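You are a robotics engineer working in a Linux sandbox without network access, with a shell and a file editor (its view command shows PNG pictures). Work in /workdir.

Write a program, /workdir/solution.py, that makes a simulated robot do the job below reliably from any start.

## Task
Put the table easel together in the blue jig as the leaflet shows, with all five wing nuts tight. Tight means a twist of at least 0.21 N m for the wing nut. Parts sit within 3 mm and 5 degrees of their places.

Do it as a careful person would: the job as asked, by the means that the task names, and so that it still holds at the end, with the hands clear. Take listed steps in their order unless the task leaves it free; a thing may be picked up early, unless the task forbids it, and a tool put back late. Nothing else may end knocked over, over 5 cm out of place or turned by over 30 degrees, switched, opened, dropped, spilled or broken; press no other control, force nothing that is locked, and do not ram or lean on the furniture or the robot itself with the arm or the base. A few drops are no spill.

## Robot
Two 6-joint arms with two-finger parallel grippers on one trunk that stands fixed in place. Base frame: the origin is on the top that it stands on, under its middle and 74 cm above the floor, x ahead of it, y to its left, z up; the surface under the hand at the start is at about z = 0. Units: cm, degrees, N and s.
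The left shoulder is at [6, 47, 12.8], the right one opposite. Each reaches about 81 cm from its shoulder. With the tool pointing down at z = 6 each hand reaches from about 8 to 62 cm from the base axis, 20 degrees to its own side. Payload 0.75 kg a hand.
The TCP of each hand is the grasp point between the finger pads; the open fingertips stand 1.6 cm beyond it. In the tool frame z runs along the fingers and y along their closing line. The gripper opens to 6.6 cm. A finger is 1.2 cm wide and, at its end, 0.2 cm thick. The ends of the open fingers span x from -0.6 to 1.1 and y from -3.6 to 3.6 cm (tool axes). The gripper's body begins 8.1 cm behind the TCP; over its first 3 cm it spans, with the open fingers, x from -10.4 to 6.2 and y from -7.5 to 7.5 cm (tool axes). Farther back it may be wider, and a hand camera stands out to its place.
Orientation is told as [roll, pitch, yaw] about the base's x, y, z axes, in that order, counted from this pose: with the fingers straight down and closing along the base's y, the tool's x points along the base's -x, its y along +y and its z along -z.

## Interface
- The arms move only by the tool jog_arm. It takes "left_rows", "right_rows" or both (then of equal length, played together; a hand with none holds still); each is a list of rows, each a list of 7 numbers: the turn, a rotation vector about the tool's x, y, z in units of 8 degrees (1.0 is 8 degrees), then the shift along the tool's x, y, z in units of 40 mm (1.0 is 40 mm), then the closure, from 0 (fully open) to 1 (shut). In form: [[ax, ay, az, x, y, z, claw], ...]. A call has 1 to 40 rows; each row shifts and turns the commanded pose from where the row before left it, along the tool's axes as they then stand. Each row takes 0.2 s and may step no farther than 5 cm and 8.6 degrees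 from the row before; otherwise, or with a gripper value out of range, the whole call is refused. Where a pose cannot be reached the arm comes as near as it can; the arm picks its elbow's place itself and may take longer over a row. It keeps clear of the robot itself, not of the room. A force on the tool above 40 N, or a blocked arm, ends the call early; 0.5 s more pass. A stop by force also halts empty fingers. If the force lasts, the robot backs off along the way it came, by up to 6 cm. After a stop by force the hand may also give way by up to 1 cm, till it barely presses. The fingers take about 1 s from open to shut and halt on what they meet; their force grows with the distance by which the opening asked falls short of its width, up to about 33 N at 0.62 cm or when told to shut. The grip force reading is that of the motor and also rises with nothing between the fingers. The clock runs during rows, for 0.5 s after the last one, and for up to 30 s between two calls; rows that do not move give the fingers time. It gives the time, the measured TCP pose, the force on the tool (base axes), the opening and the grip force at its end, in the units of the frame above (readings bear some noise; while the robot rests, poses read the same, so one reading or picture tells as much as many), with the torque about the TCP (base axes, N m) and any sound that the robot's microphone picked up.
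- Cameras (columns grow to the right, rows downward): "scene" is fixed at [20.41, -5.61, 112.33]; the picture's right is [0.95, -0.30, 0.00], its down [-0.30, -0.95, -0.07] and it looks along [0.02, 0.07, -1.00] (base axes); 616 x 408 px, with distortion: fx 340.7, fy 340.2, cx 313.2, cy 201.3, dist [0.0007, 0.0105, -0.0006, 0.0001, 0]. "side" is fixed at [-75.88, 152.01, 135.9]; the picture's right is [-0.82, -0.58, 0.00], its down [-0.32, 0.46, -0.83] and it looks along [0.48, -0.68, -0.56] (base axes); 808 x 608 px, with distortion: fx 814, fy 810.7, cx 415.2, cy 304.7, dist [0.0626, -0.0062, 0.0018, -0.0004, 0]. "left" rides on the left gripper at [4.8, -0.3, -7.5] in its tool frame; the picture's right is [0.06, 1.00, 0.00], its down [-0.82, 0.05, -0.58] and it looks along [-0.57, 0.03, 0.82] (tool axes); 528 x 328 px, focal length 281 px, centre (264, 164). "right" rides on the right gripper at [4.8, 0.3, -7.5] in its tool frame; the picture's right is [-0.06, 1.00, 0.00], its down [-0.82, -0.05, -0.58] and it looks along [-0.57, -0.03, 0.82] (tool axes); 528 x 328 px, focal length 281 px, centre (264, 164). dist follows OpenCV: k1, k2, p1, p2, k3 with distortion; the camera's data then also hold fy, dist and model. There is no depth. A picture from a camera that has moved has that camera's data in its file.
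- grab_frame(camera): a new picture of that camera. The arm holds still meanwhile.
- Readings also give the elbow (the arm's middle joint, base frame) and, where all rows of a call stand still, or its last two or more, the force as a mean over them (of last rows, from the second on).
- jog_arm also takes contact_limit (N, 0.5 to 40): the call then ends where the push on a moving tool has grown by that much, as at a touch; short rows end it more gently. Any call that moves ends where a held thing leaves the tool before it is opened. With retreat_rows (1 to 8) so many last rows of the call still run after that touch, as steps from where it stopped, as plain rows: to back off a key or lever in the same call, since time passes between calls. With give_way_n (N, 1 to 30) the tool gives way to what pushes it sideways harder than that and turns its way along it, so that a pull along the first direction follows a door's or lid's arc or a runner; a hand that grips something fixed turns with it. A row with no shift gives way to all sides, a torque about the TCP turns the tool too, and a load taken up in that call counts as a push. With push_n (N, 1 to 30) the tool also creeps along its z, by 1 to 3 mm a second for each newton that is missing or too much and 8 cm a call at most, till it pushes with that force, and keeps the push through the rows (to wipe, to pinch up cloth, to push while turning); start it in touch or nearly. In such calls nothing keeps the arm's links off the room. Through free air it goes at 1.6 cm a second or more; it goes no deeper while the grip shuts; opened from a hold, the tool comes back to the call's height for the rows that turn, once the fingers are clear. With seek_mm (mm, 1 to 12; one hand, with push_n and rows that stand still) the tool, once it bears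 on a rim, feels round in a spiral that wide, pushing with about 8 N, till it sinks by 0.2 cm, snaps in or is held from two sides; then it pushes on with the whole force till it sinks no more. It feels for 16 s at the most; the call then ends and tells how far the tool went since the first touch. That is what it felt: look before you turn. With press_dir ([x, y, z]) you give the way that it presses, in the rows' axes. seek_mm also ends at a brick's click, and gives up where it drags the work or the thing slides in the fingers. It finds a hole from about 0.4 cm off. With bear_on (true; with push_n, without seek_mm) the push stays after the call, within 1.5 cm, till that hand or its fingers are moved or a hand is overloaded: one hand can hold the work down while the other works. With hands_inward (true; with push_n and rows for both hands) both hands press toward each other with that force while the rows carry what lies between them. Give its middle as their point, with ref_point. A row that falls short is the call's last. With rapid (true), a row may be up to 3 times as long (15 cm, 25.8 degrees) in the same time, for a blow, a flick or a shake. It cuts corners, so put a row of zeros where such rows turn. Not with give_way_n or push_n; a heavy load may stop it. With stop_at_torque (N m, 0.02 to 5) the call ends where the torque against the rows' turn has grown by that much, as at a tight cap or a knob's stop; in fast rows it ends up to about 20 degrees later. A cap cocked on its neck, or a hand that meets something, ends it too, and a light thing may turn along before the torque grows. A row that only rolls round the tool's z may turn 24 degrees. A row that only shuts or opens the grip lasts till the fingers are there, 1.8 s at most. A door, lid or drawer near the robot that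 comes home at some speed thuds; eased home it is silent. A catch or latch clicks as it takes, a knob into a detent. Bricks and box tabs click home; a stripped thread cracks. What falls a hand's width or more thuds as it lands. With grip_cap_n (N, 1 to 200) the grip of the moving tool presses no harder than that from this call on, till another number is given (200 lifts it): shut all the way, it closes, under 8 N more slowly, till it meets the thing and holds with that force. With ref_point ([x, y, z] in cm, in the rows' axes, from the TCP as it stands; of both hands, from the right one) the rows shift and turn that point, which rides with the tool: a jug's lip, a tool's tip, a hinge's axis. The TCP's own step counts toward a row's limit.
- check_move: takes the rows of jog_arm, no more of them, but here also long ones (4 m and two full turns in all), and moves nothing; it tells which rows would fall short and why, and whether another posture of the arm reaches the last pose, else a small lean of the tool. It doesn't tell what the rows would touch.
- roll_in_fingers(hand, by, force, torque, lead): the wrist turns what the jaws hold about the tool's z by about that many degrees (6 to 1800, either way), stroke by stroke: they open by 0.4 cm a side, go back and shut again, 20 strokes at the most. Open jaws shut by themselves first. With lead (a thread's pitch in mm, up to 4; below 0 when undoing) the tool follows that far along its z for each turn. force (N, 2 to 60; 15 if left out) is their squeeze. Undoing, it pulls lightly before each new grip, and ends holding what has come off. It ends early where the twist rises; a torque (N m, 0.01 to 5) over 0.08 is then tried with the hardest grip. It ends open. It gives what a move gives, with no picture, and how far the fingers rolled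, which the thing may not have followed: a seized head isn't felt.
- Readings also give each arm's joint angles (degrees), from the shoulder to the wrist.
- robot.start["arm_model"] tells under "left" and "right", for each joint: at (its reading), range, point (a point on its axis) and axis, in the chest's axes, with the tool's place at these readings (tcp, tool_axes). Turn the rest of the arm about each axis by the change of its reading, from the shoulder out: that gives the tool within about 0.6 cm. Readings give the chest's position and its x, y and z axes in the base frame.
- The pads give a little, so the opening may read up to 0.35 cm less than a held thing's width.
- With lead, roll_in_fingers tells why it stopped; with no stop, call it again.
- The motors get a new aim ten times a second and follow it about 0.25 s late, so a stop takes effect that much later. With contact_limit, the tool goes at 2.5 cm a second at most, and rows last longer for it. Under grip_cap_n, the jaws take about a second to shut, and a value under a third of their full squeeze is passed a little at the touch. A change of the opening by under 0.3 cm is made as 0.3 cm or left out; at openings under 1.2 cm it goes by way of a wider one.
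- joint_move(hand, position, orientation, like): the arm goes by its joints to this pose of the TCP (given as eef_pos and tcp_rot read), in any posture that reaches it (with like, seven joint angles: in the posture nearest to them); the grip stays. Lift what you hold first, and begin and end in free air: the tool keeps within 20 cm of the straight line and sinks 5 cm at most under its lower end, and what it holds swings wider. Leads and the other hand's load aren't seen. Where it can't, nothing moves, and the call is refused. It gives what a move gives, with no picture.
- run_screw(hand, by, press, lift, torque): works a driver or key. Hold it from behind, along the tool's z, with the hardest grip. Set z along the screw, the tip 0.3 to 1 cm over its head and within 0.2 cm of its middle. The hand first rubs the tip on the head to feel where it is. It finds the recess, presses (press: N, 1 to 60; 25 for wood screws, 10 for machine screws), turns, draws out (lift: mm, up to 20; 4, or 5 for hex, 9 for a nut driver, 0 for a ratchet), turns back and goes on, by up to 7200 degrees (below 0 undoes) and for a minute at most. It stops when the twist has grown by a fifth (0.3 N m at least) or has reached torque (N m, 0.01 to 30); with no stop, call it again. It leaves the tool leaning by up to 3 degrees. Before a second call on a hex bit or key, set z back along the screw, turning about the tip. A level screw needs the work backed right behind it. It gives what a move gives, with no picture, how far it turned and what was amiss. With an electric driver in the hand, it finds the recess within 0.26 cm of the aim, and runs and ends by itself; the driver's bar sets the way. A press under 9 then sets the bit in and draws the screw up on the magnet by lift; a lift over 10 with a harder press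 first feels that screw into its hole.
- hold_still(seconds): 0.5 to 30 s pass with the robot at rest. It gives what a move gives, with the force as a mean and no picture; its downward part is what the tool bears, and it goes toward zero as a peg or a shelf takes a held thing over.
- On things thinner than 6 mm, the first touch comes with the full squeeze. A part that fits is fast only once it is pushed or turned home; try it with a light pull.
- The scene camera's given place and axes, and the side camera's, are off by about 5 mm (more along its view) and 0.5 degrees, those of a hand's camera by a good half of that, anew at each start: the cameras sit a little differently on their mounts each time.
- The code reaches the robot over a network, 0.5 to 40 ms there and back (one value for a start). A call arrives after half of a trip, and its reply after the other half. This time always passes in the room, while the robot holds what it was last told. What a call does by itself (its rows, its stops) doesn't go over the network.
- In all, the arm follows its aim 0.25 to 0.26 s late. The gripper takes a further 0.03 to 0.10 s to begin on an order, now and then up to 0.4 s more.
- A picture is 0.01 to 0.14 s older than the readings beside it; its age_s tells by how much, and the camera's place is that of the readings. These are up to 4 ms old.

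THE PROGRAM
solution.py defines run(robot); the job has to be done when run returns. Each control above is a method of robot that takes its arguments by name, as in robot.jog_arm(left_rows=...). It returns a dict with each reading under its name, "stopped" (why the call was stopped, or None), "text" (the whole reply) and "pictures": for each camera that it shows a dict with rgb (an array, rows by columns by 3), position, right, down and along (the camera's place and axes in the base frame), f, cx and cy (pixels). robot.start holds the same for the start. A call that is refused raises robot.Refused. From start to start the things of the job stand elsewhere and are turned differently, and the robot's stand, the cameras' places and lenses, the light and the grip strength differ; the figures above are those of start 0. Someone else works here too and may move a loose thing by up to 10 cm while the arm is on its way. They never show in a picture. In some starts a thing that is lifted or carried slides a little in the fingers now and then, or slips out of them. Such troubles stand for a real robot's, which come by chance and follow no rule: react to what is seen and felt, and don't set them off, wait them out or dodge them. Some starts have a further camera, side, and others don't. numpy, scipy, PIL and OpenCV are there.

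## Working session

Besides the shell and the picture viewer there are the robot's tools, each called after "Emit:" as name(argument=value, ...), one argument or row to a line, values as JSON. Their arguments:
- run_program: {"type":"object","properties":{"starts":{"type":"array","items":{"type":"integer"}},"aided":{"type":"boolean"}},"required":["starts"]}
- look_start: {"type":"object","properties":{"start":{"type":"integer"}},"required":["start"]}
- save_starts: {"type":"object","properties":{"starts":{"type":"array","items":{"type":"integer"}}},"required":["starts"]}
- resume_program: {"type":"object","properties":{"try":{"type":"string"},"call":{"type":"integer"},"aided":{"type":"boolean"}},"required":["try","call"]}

Start 0 reads:
clock: 0.0
left_eef_pos: [34.74, 5.73, 21.52]
left_tcp_rot: [0.9, 0.6, -0.3]
left_force: [-0.6, 1.0, -0.1]
left_ft_torque: [0.0, -0.02, -0.02]
left_opening: 6.6
left_grip_force: 0.1
left_joint angles: [55.1, 33.3, 0.0, 43.4, 0.0, 104.3, 54.8]
left_elbow: [18.31, 29.42, 34.6]
right_eef_pos: [41.25, -33.79, 24.41]
right_tcp_rot: [-0.4, 0.8, 0.1]
right_force: [0.1, -0.3, 0.2]
right_ft_torque: [0.03, -0.06, 0.05]
right_opening: 6.6
right_grip_force: 0.0
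right_joint angles: [20.6, 4.0, 0.0, 82.1, -0.1, 94.8, 20.4]
right_elbow: [13.5, -44.2, 42.31]
chest position: [0.02, 0.01, 12.8]
chest axes: [[1.0, 0.0, 0.0], [0.0, 1.0, 0.0], [0.0, 0.0, 1.0]]
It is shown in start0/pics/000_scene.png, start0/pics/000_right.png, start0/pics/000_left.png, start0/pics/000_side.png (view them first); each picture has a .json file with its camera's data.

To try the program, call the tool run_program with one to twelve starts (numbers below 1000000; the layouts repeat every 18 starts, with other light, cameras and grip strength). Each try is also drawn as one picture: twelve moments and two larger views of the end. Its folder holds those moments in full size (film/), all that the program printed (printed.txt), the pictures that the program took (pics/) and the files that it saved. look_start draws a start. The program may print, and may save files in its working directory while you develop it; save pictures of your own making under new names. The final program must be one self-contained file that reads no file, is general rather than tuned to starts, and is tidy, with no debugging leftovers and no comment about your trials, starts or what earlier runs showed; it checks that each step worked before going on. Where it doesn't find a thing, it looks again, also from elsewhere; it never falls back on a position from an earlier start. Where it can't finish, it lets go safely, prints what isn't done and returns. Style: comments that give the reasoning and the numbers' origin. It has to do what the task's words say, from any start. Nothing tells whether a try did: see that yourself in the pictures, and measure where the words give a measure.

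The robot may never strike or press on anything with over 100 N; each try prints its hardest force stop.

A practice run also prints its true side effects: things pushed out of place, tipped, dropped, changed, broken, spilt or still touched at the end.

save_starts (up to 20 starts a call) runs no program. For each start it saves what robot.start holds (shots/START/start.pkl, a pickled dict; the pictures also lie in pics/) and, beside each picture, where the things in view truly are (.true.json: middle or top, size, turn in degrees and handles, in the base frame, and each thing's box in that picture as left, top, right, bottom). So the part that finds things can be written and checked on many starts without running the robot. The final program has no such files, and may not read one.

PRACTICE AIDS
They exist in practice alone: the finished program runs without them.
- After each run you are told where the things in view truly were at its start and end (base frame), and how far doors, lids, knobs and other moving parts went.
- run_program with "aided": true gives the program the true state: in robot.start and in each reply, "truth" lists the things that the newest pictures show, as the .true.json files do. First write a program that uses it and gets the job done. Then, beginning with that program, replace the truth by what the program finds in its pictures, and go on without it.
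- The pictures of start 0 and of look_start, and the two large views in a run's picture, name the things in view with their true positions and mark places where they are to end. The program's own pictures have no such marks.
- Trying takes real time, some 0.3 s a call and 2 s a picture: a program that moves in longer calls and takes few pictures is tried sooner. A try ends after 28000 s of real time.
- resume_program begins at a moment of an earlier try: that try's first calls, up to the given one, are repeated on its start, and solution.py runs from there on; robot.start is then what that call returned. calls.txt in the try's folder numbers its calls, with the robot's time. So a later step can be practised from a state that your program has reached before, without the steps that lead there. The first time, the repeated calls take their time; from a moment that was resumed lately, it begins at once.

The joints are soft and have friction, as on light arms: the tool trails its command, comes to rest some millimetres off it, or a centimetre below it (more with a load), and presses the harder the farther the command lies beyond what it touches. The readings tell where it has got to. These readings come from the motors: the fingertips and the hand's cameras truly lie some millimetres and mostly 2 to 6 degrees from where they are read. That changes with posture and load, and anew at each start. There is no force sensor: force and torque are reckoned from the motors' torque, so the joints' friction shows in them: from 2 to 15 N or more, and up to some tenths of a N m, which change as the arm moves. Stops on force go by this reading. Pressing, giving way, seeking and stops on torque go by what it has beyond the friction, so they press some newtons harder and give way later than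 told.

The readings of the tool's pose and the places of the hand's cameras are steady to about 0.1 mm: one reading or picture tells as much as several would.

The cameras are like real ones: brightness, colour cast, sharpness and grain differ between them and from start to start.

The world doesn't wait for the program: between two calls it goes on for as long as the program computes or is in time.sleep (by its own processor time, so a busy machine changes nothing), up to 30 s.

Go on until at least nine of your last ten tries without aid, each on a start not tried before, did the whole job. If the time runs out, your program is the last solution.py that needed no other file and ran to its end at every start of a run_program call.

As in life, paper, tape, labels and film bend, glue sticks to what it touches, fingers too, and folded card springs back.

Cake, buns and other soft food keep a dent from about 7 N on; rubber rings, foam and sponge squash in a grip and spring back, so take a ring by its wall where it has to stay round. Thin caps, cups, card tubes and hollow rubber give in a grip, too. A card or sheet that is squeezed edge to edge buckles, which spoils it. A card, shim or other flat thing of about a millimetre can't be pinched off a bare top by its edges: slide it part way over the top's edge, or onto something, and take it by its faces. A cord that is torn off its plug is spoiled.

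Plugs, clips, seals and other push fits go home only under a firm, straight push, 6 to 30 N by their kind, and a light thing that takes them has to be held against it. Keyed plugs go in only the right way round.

```bash
cd /workdir; ls -laR . | head -50; nproc; free -g; python3 -V; pip list 2>/dev/null
```

```text
.:
total 16
drwxr-xr-x  4 agent agent 4096 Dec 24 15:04 .
drwxr-xr-x 22 root  root  4096 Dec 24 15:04 ..
drwxr-xr-x  2 agent agent 4096 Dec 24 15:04 pics
drwxr-xr-x  3 agent agent 4096 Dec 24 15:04 start0

./pics:
total 8
drwxr-xr-x 2 agent agent 4096 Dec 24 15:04 .
drwxr-xr-x 4 agent agent 4096 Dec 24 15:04 ..

./start0:
total 12
drwxr-xr-x 3 agent agent 4096 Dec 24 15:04 .
drwxr-xr-x 4 agent agent 4096 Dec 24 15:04 ..
drwxr-xr-x 2 agent agent 4096 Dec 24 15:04 pics

./start0/pics:
total 1512
drwxr-xr-x 2 agent agent   4096 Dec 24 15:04 .
drwxr-xr-x 3 agent agent   4096 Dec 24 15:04 ..
-rw-r--r-- 1 agent agent    193 Jan  1  1970 000_left.json
-rw-r--r-- 1 agent agent 247466 Jan  1  1970 000_left.png
-rw-r--r-- 1 agent agent    197 Jan  1  1970 000_right.json
-rw-r--r-- 1 agent agent 214592 Jan  1  1970 000_right.png
-rw-r--r-- 1 agent agent    274 Jan  1  1970 000_scene.json
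-rw-r--r-- 1 agent agent 381314 Jan  1  1970 000_scene.png
-rw-r--r-- 1 agent agent    277 Jan  1  1970 000_side.json
-rw-r--r-- 1 agent agent 669056 Jan  1  1970 000_side.png
2
               total        used        free      shared  buff/cache   available
Mem:               3           0           3           0           0           3
Swap:              0           0           0
Python 3.13.15
```

View /workdir/start0/pics/000_scene.png

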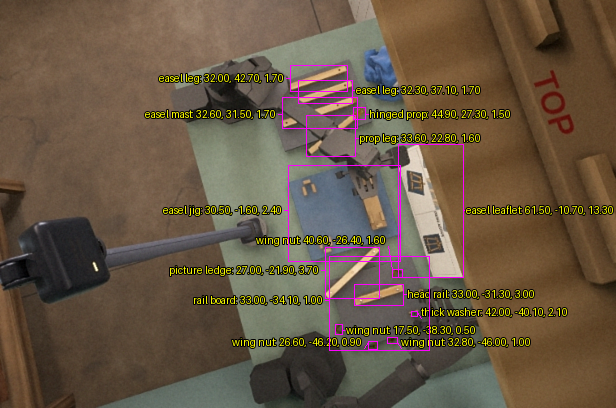

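View /workdir/start0/pics/000_right.png

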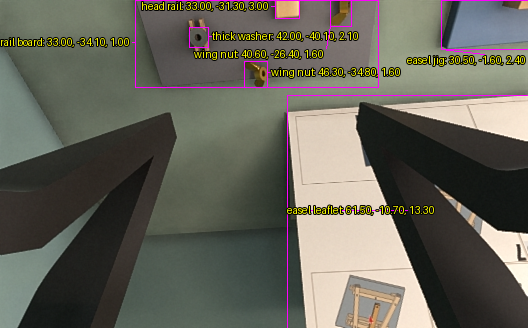

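View /workdir/start0/pics/000_left.png

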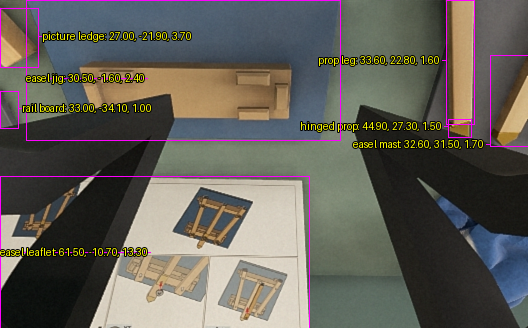

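View /workdir/start0/pics/000_side.png

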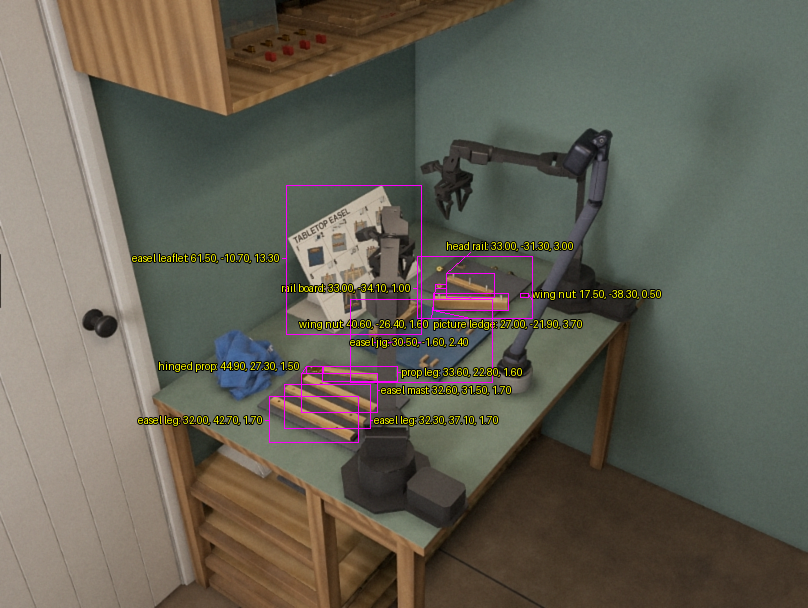

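Emit:
save_starts(
  starts=[0,1,2,3,4,5,6,7,8,9,10,11,12,13,14,15,16,17],
)

```text
shots/0: start.pkl, pics/000_scene.true.json, pics/000_right.true.json, pics/000_left.true.json, pics/000_side.true.json
shots/1: start.pkl, pics/000_scene.true.json, pics/000_right.true.json, pics/000_left.true.json, pics/000_side.true.json
shots/2: start.pkl, pics/000_scene.true.json, pics/000_right.true.json, pics/000_left.true.json, pics/000_side.true.json
shots/3: start.pkl, pics/000_scene.true.json, pics/000_right.true.json, pics/000_left.true.json, pics/000_side.true.json
shots/4: start.pkl, pics/000_scene.true.json, pics/000_right.true.json, pics/000_left.true.json, pics/000_side.true.json
shots/5: start.pkl, pics/000_scene.true.json, pics/000_right.true.json, pics/000_left.true.json, pics/000_side.true.json
shots/6: start.pkl, pics/000_scene.true.json, pics/000_right.true.json, pics/000_left.true.json, pics/000_side.true.json
shots/7: start.pkl, pics/000_scene.true.json, pics/000_right.true.json, pics/000_left.true.json, pics/000_side.true.json
shots/8: start.pkl, pics/000_scene.true.json, pics/000_right.true.json, pics/000_left.true.json, pics/000_side.true.json
shots/9: start.pkl, pics/000_scene.true.json, pics/000_right.true.json, pics/000_left.true.json, pics/000_side.true.json
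shots/10: start.pkl, pics/000_scene.true.json, pics/000_right.true.json, pics/000_left.true.json, pics/000_side.true.json
shots/11: start.pkl, pics/000_scene.true.json, pics/000_right.true.json, pics/000_left.true.json, pics/000_side.true.json
shots/12: start.pkl, pics/000_scene.true.json, pics/000_right.true.json, pics/000_left.true.json, pics/000_side.true.json
shots/13: start.pkl, pics/000_scene.true.json, pics/000_right.true.json, pics/000_left.true.json, pics/000_side.true.json
shots/14: start.pkl, pics/000_scene.true.json, pics/000_right.true.json, pics/000_left.true.json, pics/000_side.true.json
shots/15: start.pkl, pics/000_scene.true.json, pics/000_right.true.json, pics/000_left.true.json, pics/000_side.true.json
shots/16: start.pkl, pics/000_scene.true.json, pics/000_right.true.json, pics/000_left.true.json, pics/000_side.true.json
shots/17: start.pkl, pics/000_scene.true.json, pics/000_right.true.json, pics/000_left.true.json, pics/000_side.true.json
```

```bash
cd /workdir; cat start0/pics/*.json; echo; python3 -c "
import numpy, scipy, cv2, PIL; print(numpy.__version__, scipy.__version__, cv2.__version__, PIL.__version__)
import importlib
for m in ['matplotlib','torch','sklearn','numba','mujoco','skimage']:
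    try: importlib.import_module(m); print(m,'ok')
    except Exception as e: print(m,'no')
"; which gcc g++ cc
```

```text
{"position": [30.13, 5.37, 29.01], "right": [-0.0552, 0.9984, 0.016], "down": [0.8231, 0.0364, 0.5666], "along": [0.5651, 0.0445, -0.8238], "f": 281.4, "cx": 264.0, "cy": 164.0, "age_s": 0.114}{"position": [36.61, -33.44, 31.92], "right": [0.058, 0.9983, -0.0074], "down": [0.8247, -0.0437, 0.5638], "along": [0.5625, -0.0388, -0.8258], "f": 281.4, "cx": 264.0, "cy": 164.0, "age_s": 0.115}{"position": [20.41, -5.61, 112.33], "right": [0.9529, -0.3033, 0.0], "down": [-0.3025, -0.9504, -0.0721], "along": [0.0219, 0.0687, -0.9974], "f": 340.7, "cx": 313.2, "cy": 201.3, "fy": 340.2, "dist": [0.0007, 0.0105, -0.0006, 0.0001, 0], "model": "radial", "age_s": 0.094}{"position": [-75.88, 152.01, 135.9], "right": [-0.8175, -0.5759, 0.0], "down": [-0.3211, 0.4558, -0.8301], "along": [0.4781, -0.6786, -0.5576], "f": 814.0, "cx": 415.2, "cy": 304.7, "fy": 810.7, "dist": [0.0626, -0.0062, 0.0018, -0.0004, 0], "model": "radial", "age_s": 0.098}
2.3.5 1.16.1 4.12.0 12.3.0
matplotlib no
torch no
sklearn no
numba no
mujoco ok
skimage nowhich: no gcc in (/usr/local/sbin:/usr/local/bin:/usr/sbin:/usr/bin:/sbin:/bin)
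which: no g++ in (/usr/local/sbin:/usr/local/bin:/usr/sbin:/usr/bin:/sbin:/bin)
which: no cc in (/usr/local/sbin:/usr/local/bin:/usr/sbin:/usr/bin:/sbin:/bin)
```

```bash
cd /workdir; ls -R shots/0; for f in shots/0/pics/*.true.json; do echo $f; cat $f; echo; done; python3 -c "
import pickle
s=pickle.load(open('shots/0/start.pkl','rb'))
for k,v in s.items():
    if k=='pictures':
        for c,p in v.items(): print(c,{a:(b if a!='rgb' else b.shape) for a,b in p.items()})
    else: print(k,repr(v))
"
```

```text
shots/0:
pics
start.pkl

shots/0/pics:
000_left.json
000_left.png
000_left.true.json
000_right.json
000_right.png
000_right.true.json
000_scene.json
000_scene.png
000_scene.true.json
000_side.json
000_side.png
000_side.true.json
shots/0/pics/000_left.true.json
{"time_s": 0.0, "things": [{"name": "picture ledge", "centre": [27.0, -21.9, 3.7], "size": [22.0, 2.0, 5.3], "yaw": -154.0, "tilt": 11, "foot_top_z": [0.0, 7.3], "box": [0, 8, 38, 67]}, {"name": "head rail", "centre": [33.0, -31.3, 3.0], "size": [16.0, 2.2, 3.7], "yaw": 0.0, "tilt": 0, "foot_top_z": [1.1, 4.8]}, {"name": "easel leg", "centre": [32.0, 42.7, 1.7], "size": [2.0, 26.1, 1.1], "yaw": -88.0, "tilt": 0, "foot_top_z": [1.1, 2.2]}, {"name": "easel leg", "centre": [32.3, 37.1, 1.7], "size": [2.0, 26.1, 1.1], "yaw": -88.0, "tilt": 0, "foot_top_z": [1.1, 2.2]}, {"name": "easel mast", "centre": [32.6, 31.5, 1.7], "size": [2.2, 26.3, 1.1], "yaw": -88.0, "tilt": 0, "foot_top_z": [1.1, 2.2], "box": [490, 55, 528, 146]}, {"name": "hinged prop", "centre": [44.9, 27.3, 1.5], "size": [2.0, 4.1, 0.8], "yaw": -68.0, "tilt": 0, "foot_top_z": [1.1, 1.9], "box": [448, 119, 471, 137]}, {"name": "thick washer", "centre": [42.0, -40.1, 2.1], "size": [1.8, 1.8, 0.3], "yaw": -90.0, "tilt": 0, "foot_top_z": [1.9, 2.2]},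 {"name": "wing nut", "centre": [17.5, -38.3, 0.5], "size": [3.2, 1.4, 1.8], "yaw": -100.0, "tilt": 115, "foot_top_z": [-0.5, 1.5]}, {"name": "wing nut", "centre": [26.6, -46.2, 0.9], "size": [3.2, 1.4, 1.8], "yaw": -134.0, "tilt": 74, "foot_top_z": [-0.7, 2.5]}, {"name": "wing nut", "centre": [40.6, -26.4, 1.6], "size": [3.2, 1.4, 1.8], "yaw": 7.0, "tilt": 115, "foot_top_z": [0.6, 2.6]}, {"name": "wing nut", "centre": [32.8, -46.0, 1.0], "size": [3.2, 1.4, 1.8], "yaw": 153.0, "tilt": 64, "foot_top_z": [-0.6, 2.5]}, {"name": "wing nut", "centre": [46.3, -34.8, 1.6], "size": [3.2, 1.4, 1.8], "yaw": 20.0, "tilt": 123, "foot_top_z": [0.3, 2.9]}, {"name": "easel jig", "centre": [30.5, -1.6, 2.4], "size": [27.0, 30.0, 4.7], "yaw": -90.0, "tilt": 0, "foot_top_z": [0.0, 4.7], "box": [26, 0, 340, 140]}, {"name": "rail board", "centre": [33.0, -34.1, 1.0], "size": [23.0, 28.0, 1.9], "yaw": -90.0, "tilt": 0, "foot_top_z": [0.0, 1.9], "box": [0, 91, 18, 128]}, {"name": "prop leg", "centre": [33.6, 22.8, 1.6], "moves": "turns", "axis": [-0.38, 0.93, 0.0], "pivot": [43.0, 26.6, 1.7], "now": 0.0, "shut_open": [0.0, 30.0], "box": [446, 0, 474, 124]}, {"name": "easel leaflet", "centre": [61.5, -10.7, 13.3], "size": [42.0, 19.3, 26.5], "yaw": -91.0, "tilt": 0, "foot_top_z": [0.0, 26.5], "box": [0, 176, 309, 328]}]}
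shots/0/pics/000_right.true.json
{"time_s": 0.0, "things": [{"name": "picture ledge", "centre": [27.0, -21.9, 3.7], "size": [22.0, 2.0, 5.3], "yaw": -154.0, "tilt": 11, "foot_top_z": [0.0, 7.3]}, {"name": "head rail", "centre": [33.0, -31.3, 3.0], "size": [16.0, 2.2, 3.7], "yaw": 0.0, "tilt": 0, "foot_top_z": [1.1, 4.8], "box": [275, 0, 299, 18]}, {"name": "easel leg", "centre": [32.0, 42.7, 1.7], "size": [2.0, 26.1, 1.1], "yaw": -88.0, "tilt": 0, "foot_top_z": [1.1, 2.2]}, {"name": "easel leg", "centre": [32.3, 37.1, 1.7], "size": [2.0, 26.1, 1.1], "yaw": -88.0, "tilt": 0, "foot_top_z": [1.1, 2.2]}, {"name": "easel mast", "centre": [32.6, 31.5, 1.7], "size": [2.2, 26.3, 1.1], "yaw": -88.0, "tilt": 0, "foot_top_z": [1.1, 2.2]}, {"name": "hinged prop", "centre": [44.9, 27.3, 1.5], "size": [2.0, 4.1, 0.8], "yaw": -68.0, "tilt": 0, "foot_top_z": [1.1, 1.9]}, {"name": "thick washer", "centre": [42.0, -40.1, 2.1], "size": [1.8, 1.8, 0.3], "yaw": -90.0, "tilt": 0, "foot_top_z": [1.9, 2.2], "box": [189, 27, 208, 47]}, {"name": "wing nut", "centre": [17.5, -38.3, 0.5], "size": [3.2, 1.4, 1.8], "yaw": -100.0, "tilt": 115, "foot_top_z": [-0.5, 1.5]}, {"name": "wing nut", "centre": [26.6, -46.2, 0.9], "size": [3.2, 1.4, 1.8], "yaw": -134.0, "tilt": 74, "foot_top_z": [-0.7, 2.5]}, {"name": "wing nut", "centre": [40.6, -26.4, 1.6], "size": [3.2, 1.4, 1.8], "yaw": 7.0, "tilt": 115, "foot_top_z": [0.6, 2.6], "box": [330, 0, 351, 26]}, {"name": "wing nut", "centre": [32.8, -46.0, 1.0], "size": [3.2, 1.4, 1.8], "yaw": 153.0, "tilt": 64, "foot_top_z": [-0.6, 2.5]}, {"name": "wing nut", "centre": [46.3, -34.8, 1.6], "size": [3.2, 1.4, 1.8], "yaw": 20.0, "tilt": 123, "foot_top_z": [0.3, 2.9], "box": [244, 61, 267, 87]}, {"name": "easel jig", "centre": [30.5, -1.6, 2.4], "size": [27.0, 30.0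, 4.7], "yaw": -90.0, "tilt": 0, "foot_top_z": [0.0, 4.7], "box": [441, 0, 528, 49]}, {"name": "rail board", "centre": [33.0, -34.1, 1.0], "size": [23.0, 28.0, 1.9], "yaw": -90.0, "tilt": 0, "foot_top_z": [0.0, 1.9], "box": [135, 0, 378, 87]}, {"name": "prop leg", "centre": [33.6, 22.8, 1.6], "moves": "turns", "axis": [-0.38, 0.93, 0.0], "pivot": [43.0, 26.6, 1.7], "now": 0.0, "shut_open": [0.0, 30.0]}, {"name": "easel leaflet", "centre": [61.5, -10.7, 13.3], "size": [42.0, 19.3, 26.5], "yaw": -91.0, "tilt": 0, "foot_top_z": [0.0, 26.5], "box": [287, 95, 528, 328]}]}
shots/0/pics/000_scene.true.json
{"time_s": 0.0, "things": [{"name": "picture ledge", "centre": [27.0, -21.9, 3.7], "size": [22.0, 2.0, 5.3], "yaw": -154.0, "tilt": 11, "foot_top_z": [0.0, 7.3], "box": [325, 247, 379, 298]}, {"name": "head rail", "centre": [33.0, -31.3, 3.0], "size": [16.0, 2.2, 3.7], "yaw": 0.0, "tilt": 0, "foot_top_z": [1.1, 4.8], "box": [354, 284, 403, 305]}, {"name": "easel leg", "centre": [32.0, 42.7, 1.7], "size": [2.0, 26.1, 1.1], "yaw": -88.0, "tilt": 0, "foot_top_z": [1.1, 2.2], "box": [290, 65, 347, 91]}, {"name": "easel leg", "centre": [32.3, 37.1, 1.7], "size": [2.0, 26.1, 1.1], "yaw": -88.0, "tilt": 0, "foot_top_z": [1.1, 2.2], "box": [298, 80, 352, 103]}, {"name": "easel mast", "centre": [32.6, 31.5, 1.7], "size": [2.2, 26.3, 1.1], "yaw": -88.0, "tilt": 0, "foot_top_z": [1.1, 2.2], "box": [282, 97, 357, 128]}, {"name": "hinged prop", "centre": [44.9, 27.3, 1.5], "size": [2.0, 4.1, 0.8], "yaw": -68.0, "tilt": 0, "foot_top_z": [1.1, 1.9], "box": [353, 107, 365, 119]}, {"name": "thick washer", "centre": [42.0, -40.1, 2.1], "size": [1.8, 1.8, 0.3], "yaw": -90.0, "tilt": 0, "foot_top_z": [1.9, 2.2], "box": [411, 311, 417, 316]}, {"name": "wing nut", "centre": [17.5, -38.3, 0.5], "size":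 [3.2, 1.4, 1.8], "yaw": -100.0, "tilt": 115, "foot_top_z": [-0.5, 1.5], "box": [335, 324, 342, 334]}, {"name": "wing nut", "centre": [26.6, -46.2, 0.9], "size": [3.2, 1.4, 1.8], "yaw": -134.0, "tilt": 74, "foot_top_z": [-0.7, 2.5], "box": [368, 341, 377, 349]}, {"name": "wing nut", "centre": [40.6, -26.4, 1.6], "size": [3.2, 1.4, 1.8], "yaw": 7.0, "tilt": 115, "foot_top_z": [0.6, 2.6], "box": [392, 269, 402, 277]}, {"name": "wing nut", "centre": [32.8, -46.0, 1.0], "size": [3.2, 1.4, 1.8], "yaw": 153.0, "tilt": 64, "foot_top_z": [-0.6, 2.5], "box": [387, 337, 397, 343]}, {"name": "wing nut", "centre": [46.3, -34.8, 1.6], "size": [3.2, 1.4, 1.8], "yaw": 20.0, "tilt": 123, "foot_top_z": [0.3, 2.9]}, {"name": "easel jig", "centre": [30.5, -1.6, 2.4], "size": [27.0, 30.0, 4.7], "yaw": -90.0, "tilt": 0, "foot_top_z": [0.0, 4.7], "box": [288, 165, 400, 261]}, {"name": "rail board", "centre": [33.0, -34.1, 1.0], "size": [23.0, 28.0, 1.9], "yaw": -90.0, "tilt": 0, "foot_top_z": [0.0, 1.9], "box": [329, 256, 429, 350]}, {"name": "prop leg", "centre": [33.6, 22.8, 1.6], "moves": "turns", "axis": [-0.38, 0.93, 0.0], "pivot": [43.0, 26.6, 1.7], "now": 0.0, "shut_open": [0.0, 30.0], "box": [306, 115, 355, 156]}, {"name": "easel leaflet", "centre": [61.5, -10.7, 13.3], "size": [42.0, 19.3, 26.5], "yaw": -91.0, "tilt": 0, "foot_top_z": [0.0, 26.5], "box": [398, 144, 463, 277]}]}
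shots/0/pics/000_side.true.json
{"time_s": 0.0, "things": [{"name": "picture ledge", "centre": [27.0, -21.9, 3.7], "size": [22.0, 2.0, 5.3], "yaw": -154.0, "tilt": 11, "foot_top_z": [0.0, 7.3], "box": [433, 293, 508, 310]}, {"name": "head rail", "centre": [33.0, -31.3, 3.0], "size": [16.0, 2.2, 3.7], "yaw": 0.0, "tilt": 0, "foot_top_z": [1.1, 4.8], "box": [446, 273, 494, 297]}, {"name": "easel leg", "centre": [32.0, 42.7, 1.7], "size": [2.0, 26.1, 1.1], "yaw": -88.0, "tilt": 0, "foot_top_z": [1.1, 2.2], "box": [269, 396, 358, 442]}, {"name": "easel leg", "centre": [32.3, 37.1, 1.7], "size": [2.0, 26.1, 1.1], "yaw": -88.0, "tilt": 0, "foot_top_z": [1.1, 2.2], "box": [284, 384, 370, 428]}, {"name": "easel mast", "centre": [32.6, 31.5, 1.7], "size": [2.2, 26.3, 1.1], "yaw": -88.0, "tilt": 0, "foot_top_z": [1.1, 2.2], "box": [301, 373, 377, 412]}, {"name": "hinged prop", "centre": [44.9, 27.3, 1.5], "size": [2.0, 4.1, 0.8], "yaw": -68.0, "tilt": 0, "foot_top_z": [1.1, 1.9], "box": [306, 366, 323, 373]}, {"name": "thick washer", "centre": [42.0, -40.1, 2.1], "size": [1.8, 1.8, 0.3], "yaw": -90.0, "tilt": 0, "foot_top_z": [1.9, 2.2]}, {"name": "wing nut", "centre": [17.5, -38.3, 0.5], "size": [3.2, 1.4, 1.8], "yaw": -100.0, "tilt": 115, "foot_top_z": [-0.5, 1.5], "box": [520, 293, 528, 297]}, {"name": "wing nut", "centre": [26.6, -46.2, 0.9], "size": [3.2, 1.4, 1.8], "yaw": -134.0, "tilt": 74, "foot_top_z": [-0.7, 2.5]}, {"name": "wing nut", "centre": [40.6, -26.4, 1.6], "size": [3.2, 1.4, 1.8], "yaw": 7.0, "tilt": 115, "foot_top_z": [0.6, 2.6], "box": [435, 284, 446, 288]}, {"name": "wing nut", "centre": [32.8, -46.0, 1.0], "size": [3.2, 1.4, 1.8], "yaw": 153.0, "tilt": 64, "foot_top_z": [-0.6, 2.5]}, {"name": "wing nut", "centre": [46.3, -34.8, 1.6], "size": [3.2, 1.4, 1.8],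 "yaw": 20.0, "tilt": 123, "foot_top_z": [0.3, 2.9]}, {"name": "easel jig", "centre": [30.5, -1.6, 2.4], "size": [27.0, 30.0, 4.7], "yaw": -90.0, "tilt": 0, "foot_top_z": [0.0, 4.7], "box": [350, 299, 492, 382]}, {"name": "rail board", "centre": [33.0, -34.1, 1.0], "size": [23.0, 28.0, 1.9], "yaw": -90.0, "tilt": 0, "foot_top_z": [0.0, 1.9], "box": [417, 256, 532, 318]}, {"name": "prop leg", "centre": [33.6, 22.8, 1.6], "moves": "turns", "axis": [-0.38, 0.93, 0.0], "pivot": [43.0, 26.6, 1.7], "now": 0.0, "shut_open": [0.0, 30.0], "box": [322, 366, 397, 381]}, {"name": "easel leaflet", "centre": [61.5, -10.7, 13.3], "size": [42.0, 19.3, 26.5], "yaw": -91.0, "tilt": 0, "foot_top_z": [0.0, 26.5], "box": [286, 185, 421, 334]}]}
stopped None
text 'clock: 0.0\nleft_eef_pos: [34.74, 5.73, 21.52]\nleft_tcp_rot: [0.9, 0.6, -0.3]\nleft_force: [-0.6, 1.0, -0.1]\nleft_ft_torque: [0.0, -0.02, -0.02]\nleft_opening: 6.6\nleft_grip_force: 0.1\nleft_joint angles: [55.1, 33.3, 0.0, 43.4, 0.0, 104.3, 54.8]\nleft_elbow: [18.31, 29.42, 34.6]\nright_eef_pos: [41.25, -33.79, 24.41]\nright_tcp_rot: [-0.4, 0.8, 0.1]\nright_force: [0.1, -0.3, 0.2]\nright_ft_torque: [0.03, -0.06, 0.05]\nright_opening: 6.6\nright_grip_force: 0.0\nright_joint angles: [20.6, 4.0, 0.0, 82.1, -0.1, 94.8, 20.4]\nright_elbow: [13.5, -44.2, 42.31]\nchest position: [0.02, 0.01, 12.8]\nchest axes: [[1.0, 0.0, 0.0], [0.0, 1.0, 0.0], [0.0, 0.0, 1.0]]'
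clock 0.0
left_eef_pos [34.74, 5.73, 21.52]
left_tcp_rot [0.9, 0.6, -0.3]
left_force [-0.6, 1.0, -0.1]
left_ft_torque [0.0, -0.02, -0.02]
left_opening 6.6
left_grip_force 0.1
left_joint angles [55.1, 33.3, 0.0, 43.4, 0.0, 104.3, 54.8]
left_elbow [18.31, 29.42, 34.6]
right_eef_pos [41.25, -33.79, 24.41]
right_tcp_rot [-0.4, 0.8, 0.1]
right_force [0.1, -0.3, 0.2]
right_ft_torque [0.03, -0.06, 0.05]
right_opening 6.6
right_grip_force 0.0
right_joint angles [20.6, 4.0, 0.0, 82.1, -0.1, 94.8, 20.4]
right_elbow [13.5, -44.2, 42.31]
chest position [0.02, 0.01, 12.8]
chest axes [[1.0, 0.0, 0.0], [0.0, 1.0, 0.0], [0.0, 0.0, 1.0]]
scene {'position': array([ 20.41,  -5.61, 112.33]), 'right': array([ 0.9529, -0.3033,  0.    ]), 'down': array([-0.3025, -0.9504, -0.0721]), 'along': array([ 0.0219,  0.0687, -0.9974]), 'f': 340.7, 'cx': 313.2, 'cy': 201.3, 'fy': 340.2, 'dist': array([ 0.0007,  0.0105, -0.0006,  0.0001,  0.    ]), 'model': 'radial', 'age_s': 0.094, 'rgb': (408, 616, 3)}
right {'position': array([ 36.61, -33.44,  31.92]), 'right': array([ 0.058 ,  0.9983, -0.0074]), 'down': array([ 0.8247, -0.0437,  0.5638]), 'along': array([ 0.5625, -0.0388, -0.8258]), 'f': 281.4, 'cx': 264.0, 'cy': 164.0, 'age_s': 0.115, 'rgb': (328, 528, 3)}
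left {'position': array([30.13,  5.37, 29.01]), 'right': array([-0.0552,  0.9984,  0.016 ]), 'down': array([0.8231, 0.0364, 0.5666]), 'along': array([ 0.5651,  0.0445, -0.8238]), 'f': 281.4, 'cx': 264.0, 'cy': 164.0, 'age_s': 0.114, 'rgb': (328, 528, 3)}
side {'position': array([-75.88, 152.01, 135.9 ]), 'right': array([-0.8175, -0.5759,  0.    ]), 'down': array([-0.3211,  0.4558, -0.8301]), 'along': array([ 0.4781, -0.6786, -0.5576]), 'f': 814.0, 'cx': 415.2, 'cy': 304.7, 'fy': 810.7, 'dist': array([ 0.0626, -0.0062,  0.0018, -0.0004,  0.    ]), 'model': 'radial', 'age_s': 0.098, 'rgb': (608, 808, 3)}
arm_model {'left': {'at': [55.12, 33.33, 0.0, 43.41, 0.03, 104.32, 54.82], 'range': [[-175.0, 175.0], [-104.0, 70.0], [0.0, 0.0], [2.0, 178.0], [-175.0, 175.0], [-105.0, 126.0], [-175.0, 175.0]], 'point': [[6.0, 47.0, -4.8], [6.0, 47.0, 0.0], [6.0, 47.0, 0.0], [18.27, 29.4, 21.8], [29.41, 13.43, 26.39], [34.97, 5.44, 28.68], [34.86, 5.6, 18.21]], 'axis': [[0.0, 0.0, -1.0], [0.8203, 0.5719, 0.0], [0.0, 0.0, 0.0], [0.8203, 0.5719, 0.0], [-0.5567, 0.7984, -0.2294], [0.8204, 0.5718, -0.0005], [0.011, -0.0149, 0.9998]], 'slides': [False, False, False, False, False, False, False], 'tcp': [34.76, 5.74, 8.71], 'tool_axes': [[-0.9999, 0.0045, 0.0103], [0.0046, 0.9999, 0.0148], [-0.0102, 0.0149, -0.9998]]}, 'right': {'at': [20.56, 3.98, 0.0, 82.12, -0.08, 94.8, 20.4], 'range': [[-175.0, 175.0], [-104.0, 70.0], [0.0, 0.0], [2.0, 178.0], [-175.0, 175.0], [-105.0, 126.0], [-175.0, 175.0]], 'point': [[6.0, -47.0, -4.8], [6.0, -47.0, 0.0], [6.0, -47.0, 0.0], [13.51, -44.18, 29.52], [32.19, -37.18, 30.88], [41.54, -33.67, 31.56], [41.39, -33.74, 21.09]], 'axis': [[0.0, 0.0, 1.0], [-0.3511, 0.9363, 0.0], [0.0, 0.0, 0.0], [-0.3511, 0.9363, 0.0], [0.9342, 0.3503, 0.068], [-0.351, 0.9364, -0.0013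], [-0.0142, -0.0068, -0.9999]], 'slides': [False, False, False, False, False, False, False], 'tcp': [41.26, -33.81, 11.59], 'tool_axes': [[-0.9999, -0.0017, 0.0134], [-0.0018, 1.0, -0.0067], [-0.0134, -0.0068, -0.9999]]}}
```

```bash
cd /workdir; mkdir -p v; python3 -c "
import pickle, cv2, numpy as np
ims=[]
for i in range(18):
    s=pickle.load(open(f'shots/{i}/start.pkl','rb'))
    p=s['pictures']['scene']
    print(i,list(s['pictures']),p['rgb'].shape,p['position'],p['right'],p['along'],p['f'],s['left_eef_pos'],s['right_eef_pos'], s['pictures']['left']['rgb'].shape, s['pictures']['left']['f'])
    im=cv2.cvtColor(p['rgb'],cv2.COLOR_RGB2BGR)
    im=cv2.resize(im,(616,408))
    cv2.putText(im,str(i),(5,25),0,1,(0,255,255),2)
    ims.append(im)
for k in range(2):
    cv2.imwrite(f'v/scenes{k}.png',np.vstack([np.hstack(ims[k*9+r*3:k*9+r*3+3]) for r in range(3)]))
"
```

```text
0 ['scene', 'right', 'left', 'side'] (408, 616, 3) [ 20.41  -5.61 112.33] [ 0.9529 -0.3033  0.    ] [ 0.0219  0.0687 -0.9974] 340.7 [34.74, 5.73, 21.52] [41.25, -33.79, 24.41] (328, 528, 3) 281.4
1 ['scene', 'right', 'left', 'side'] (408, 616, 3) [-59.51 137.57  69.44] [-0.8625 -0.506   0.    ] [ 0.4787 -0.8159 -0.3242] 554.2 [28.8, 0.41, 21.54] [33.92, -41.51, 31.9] (328, 528, 3) 281.4
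2 ['scene', 'right', 'left', 'side'] (408, 616, 3) [53.05 72.23 72.6 ] [-0.9379  0.347   0.    ] [-0.2616 -0.7072 -0.6568] 434.6 [28.85, 0.38, 21.54] [35.76, -38.07, 32.06] (328, 528, 3) 281.4
3 ['scene', 'right', 'left', 'side'] (408, 616, 3) [ 21.46  14.02 121.94] [-0.9618 -0.2736  0.    ] [ 0.058  -0.2041 -0.9772] 389.2 [40.84, 57.04, 20.17] [35.52, -36.96, 25.99] (328, 528, 3) 281.4
4 ['scene', 'right', 'left', 'side'] (408, 616, 3) [13.16 80.19 47.88] [-0.9419 -0.3359  0.    ] [ 0.2981 -0.8362 -0.4604] 453.6 [28.81, 1.63, 21.57] [37.86, -44.96, 24.42] (328, 528, 3) 281.4
5 ['scene', 'right', 'left', 'side'] (408, 616, 3) [-33.98 113.09  41.43] [-0.8604 -0.5096  0.    ] [ 0.4966 -0.8384 -0.2244] 554.2 [28.79, 0.84, 21.6] [29.42, -39.4, 25.7] (328, 528, 3) 281.4
6 ['scene', 'right', 'left', 'side'] (408, 616, 3) [46.15 87.08 31.79] [-0.9777  0.2099  0.    ] [-0.2034 -0.9472 -0.2478] 522.2 [28.77, 1.25, 21.6] [31.6, -38.21, 30.28] (328, 528, 3) 281.4
7 ['scene', 'right', 'left', 'side'] (408, 616, 3) [-29.16 154.2   65.79] [-0.9341 -0.3569  0.    ] [ 0.3394 -0.8884 -0.3091] 554.2 [39.55, 47.04, 25.16] [27.97, -38.89, 25.81] (328, 528, 3) 281.4
8 ['scene', 'right', 'left', 'side'] (408, 616, 3) [56.38 68.84 70.6 ] [-0.9179  0.3968  0.    ] [-0.2922 -0.6758 -0.6767] 393.3 [28.85, 0.02, 21.54] [36.64, -42.19, 27.88] (328, 528, 3) 281.4
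9 ['scene', 'right', 'left', 'side'] (408, 616, 3) [51.85 75.58 52.03] [-0.894  0.448  0.   ] [-0.3875 -0.7732 -0.502 ] 449.4 [28.85, -0.25, 21.56] [27.08, -38.91, 31.58] (328, 528, 3) 281.4
10 ['scene', 'right', 'left', 'side'] (408, 616, 3) [-38.23 109.41  55.47] [-0.825  -0.5652  0.    ] [ 0.5374 -0.7844 -0.3098] 554.2 [39.57, 46.92, 25.0] [37.57, -44.3, 25.55] (328, 528, 3) 281.4
11 ['scene', 'right', 'left', 'side'] (408, 616, 3) [33.46 83.14 44.05] [-0.9999  0.0164  0.    ] [-0.015  -0.9137 -0.4061] 477.6 [35.0, 4.18, 21.58] [29.81, -29.34, 31.63] (328, 528, 3) 281.4
12 ['scene', 'right', 'left', 'side'] (408, 616, 3) [ -8.65 117.36  64.3 ] [-0.9398 -0.3416  0.    ] [ 0.3117 -0.8576 -0.409 ] 554.2 [39.53, 47.08, 21.29] [34.99, -28.02, 21.83] (328, 528, 3) 281.4
13 ['scene', 'right', 'left', 'side'] (408, 616, 3) [65.9  81.46 52.38] [-0.8941  0.4478  0.    ] [-0.3881 -0.775  -0.4987] 460.8 [34.93, 4.91, 21.6] [35.27, -38.55, 27.19] (328, 528, 3) 281.4
14 ['scene', 'right', 'left', 'side'] (408, 616, 3) [-46.61 100.67  71.82] [-0.7713 -0.6364  0.    ] [ 0.5761 -0.6982 -0.4251] 554.2 [39.67, 47.07, 27.75] [40.06, -41.49, 28.26] (328, 528, 3) 281.4
15 ['scene', 'right', 'left', 'side'] (408, 616, 3) [63.31 77.56 51.67] [-0.9123  0.4095  0.    ] [-0.3544 -0.7896 -0.501 ] 455.4 [28.86, 0.06, 21.58] [28.1, -21.43, 29.0] (328, 528, 3) 281.4
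16 ['scene', 'right', 'left', 'side'] (408, 616, 3) [12.2  89.86 48.77] [-0.9666 -0.2562  0.    ] [ 0.2301 -0.8681 -0.4398] 554.2 [39.52, 46.94, 20.32] [27.38, -31.69, 34.56] (328, 528, 3) 281.4
17 ['scene', 'right', 'left', 'side'] (408, 616, 3) [ 8.21 89.24 36.48] [-0.951  -0.3093  0.    ] [ 0.2967 -0.912  -0.2832] 554.2 [39.62, 46.96, 26.04] [34.87, -36.69, 26.56] (328, 528, 3) 281.4
```

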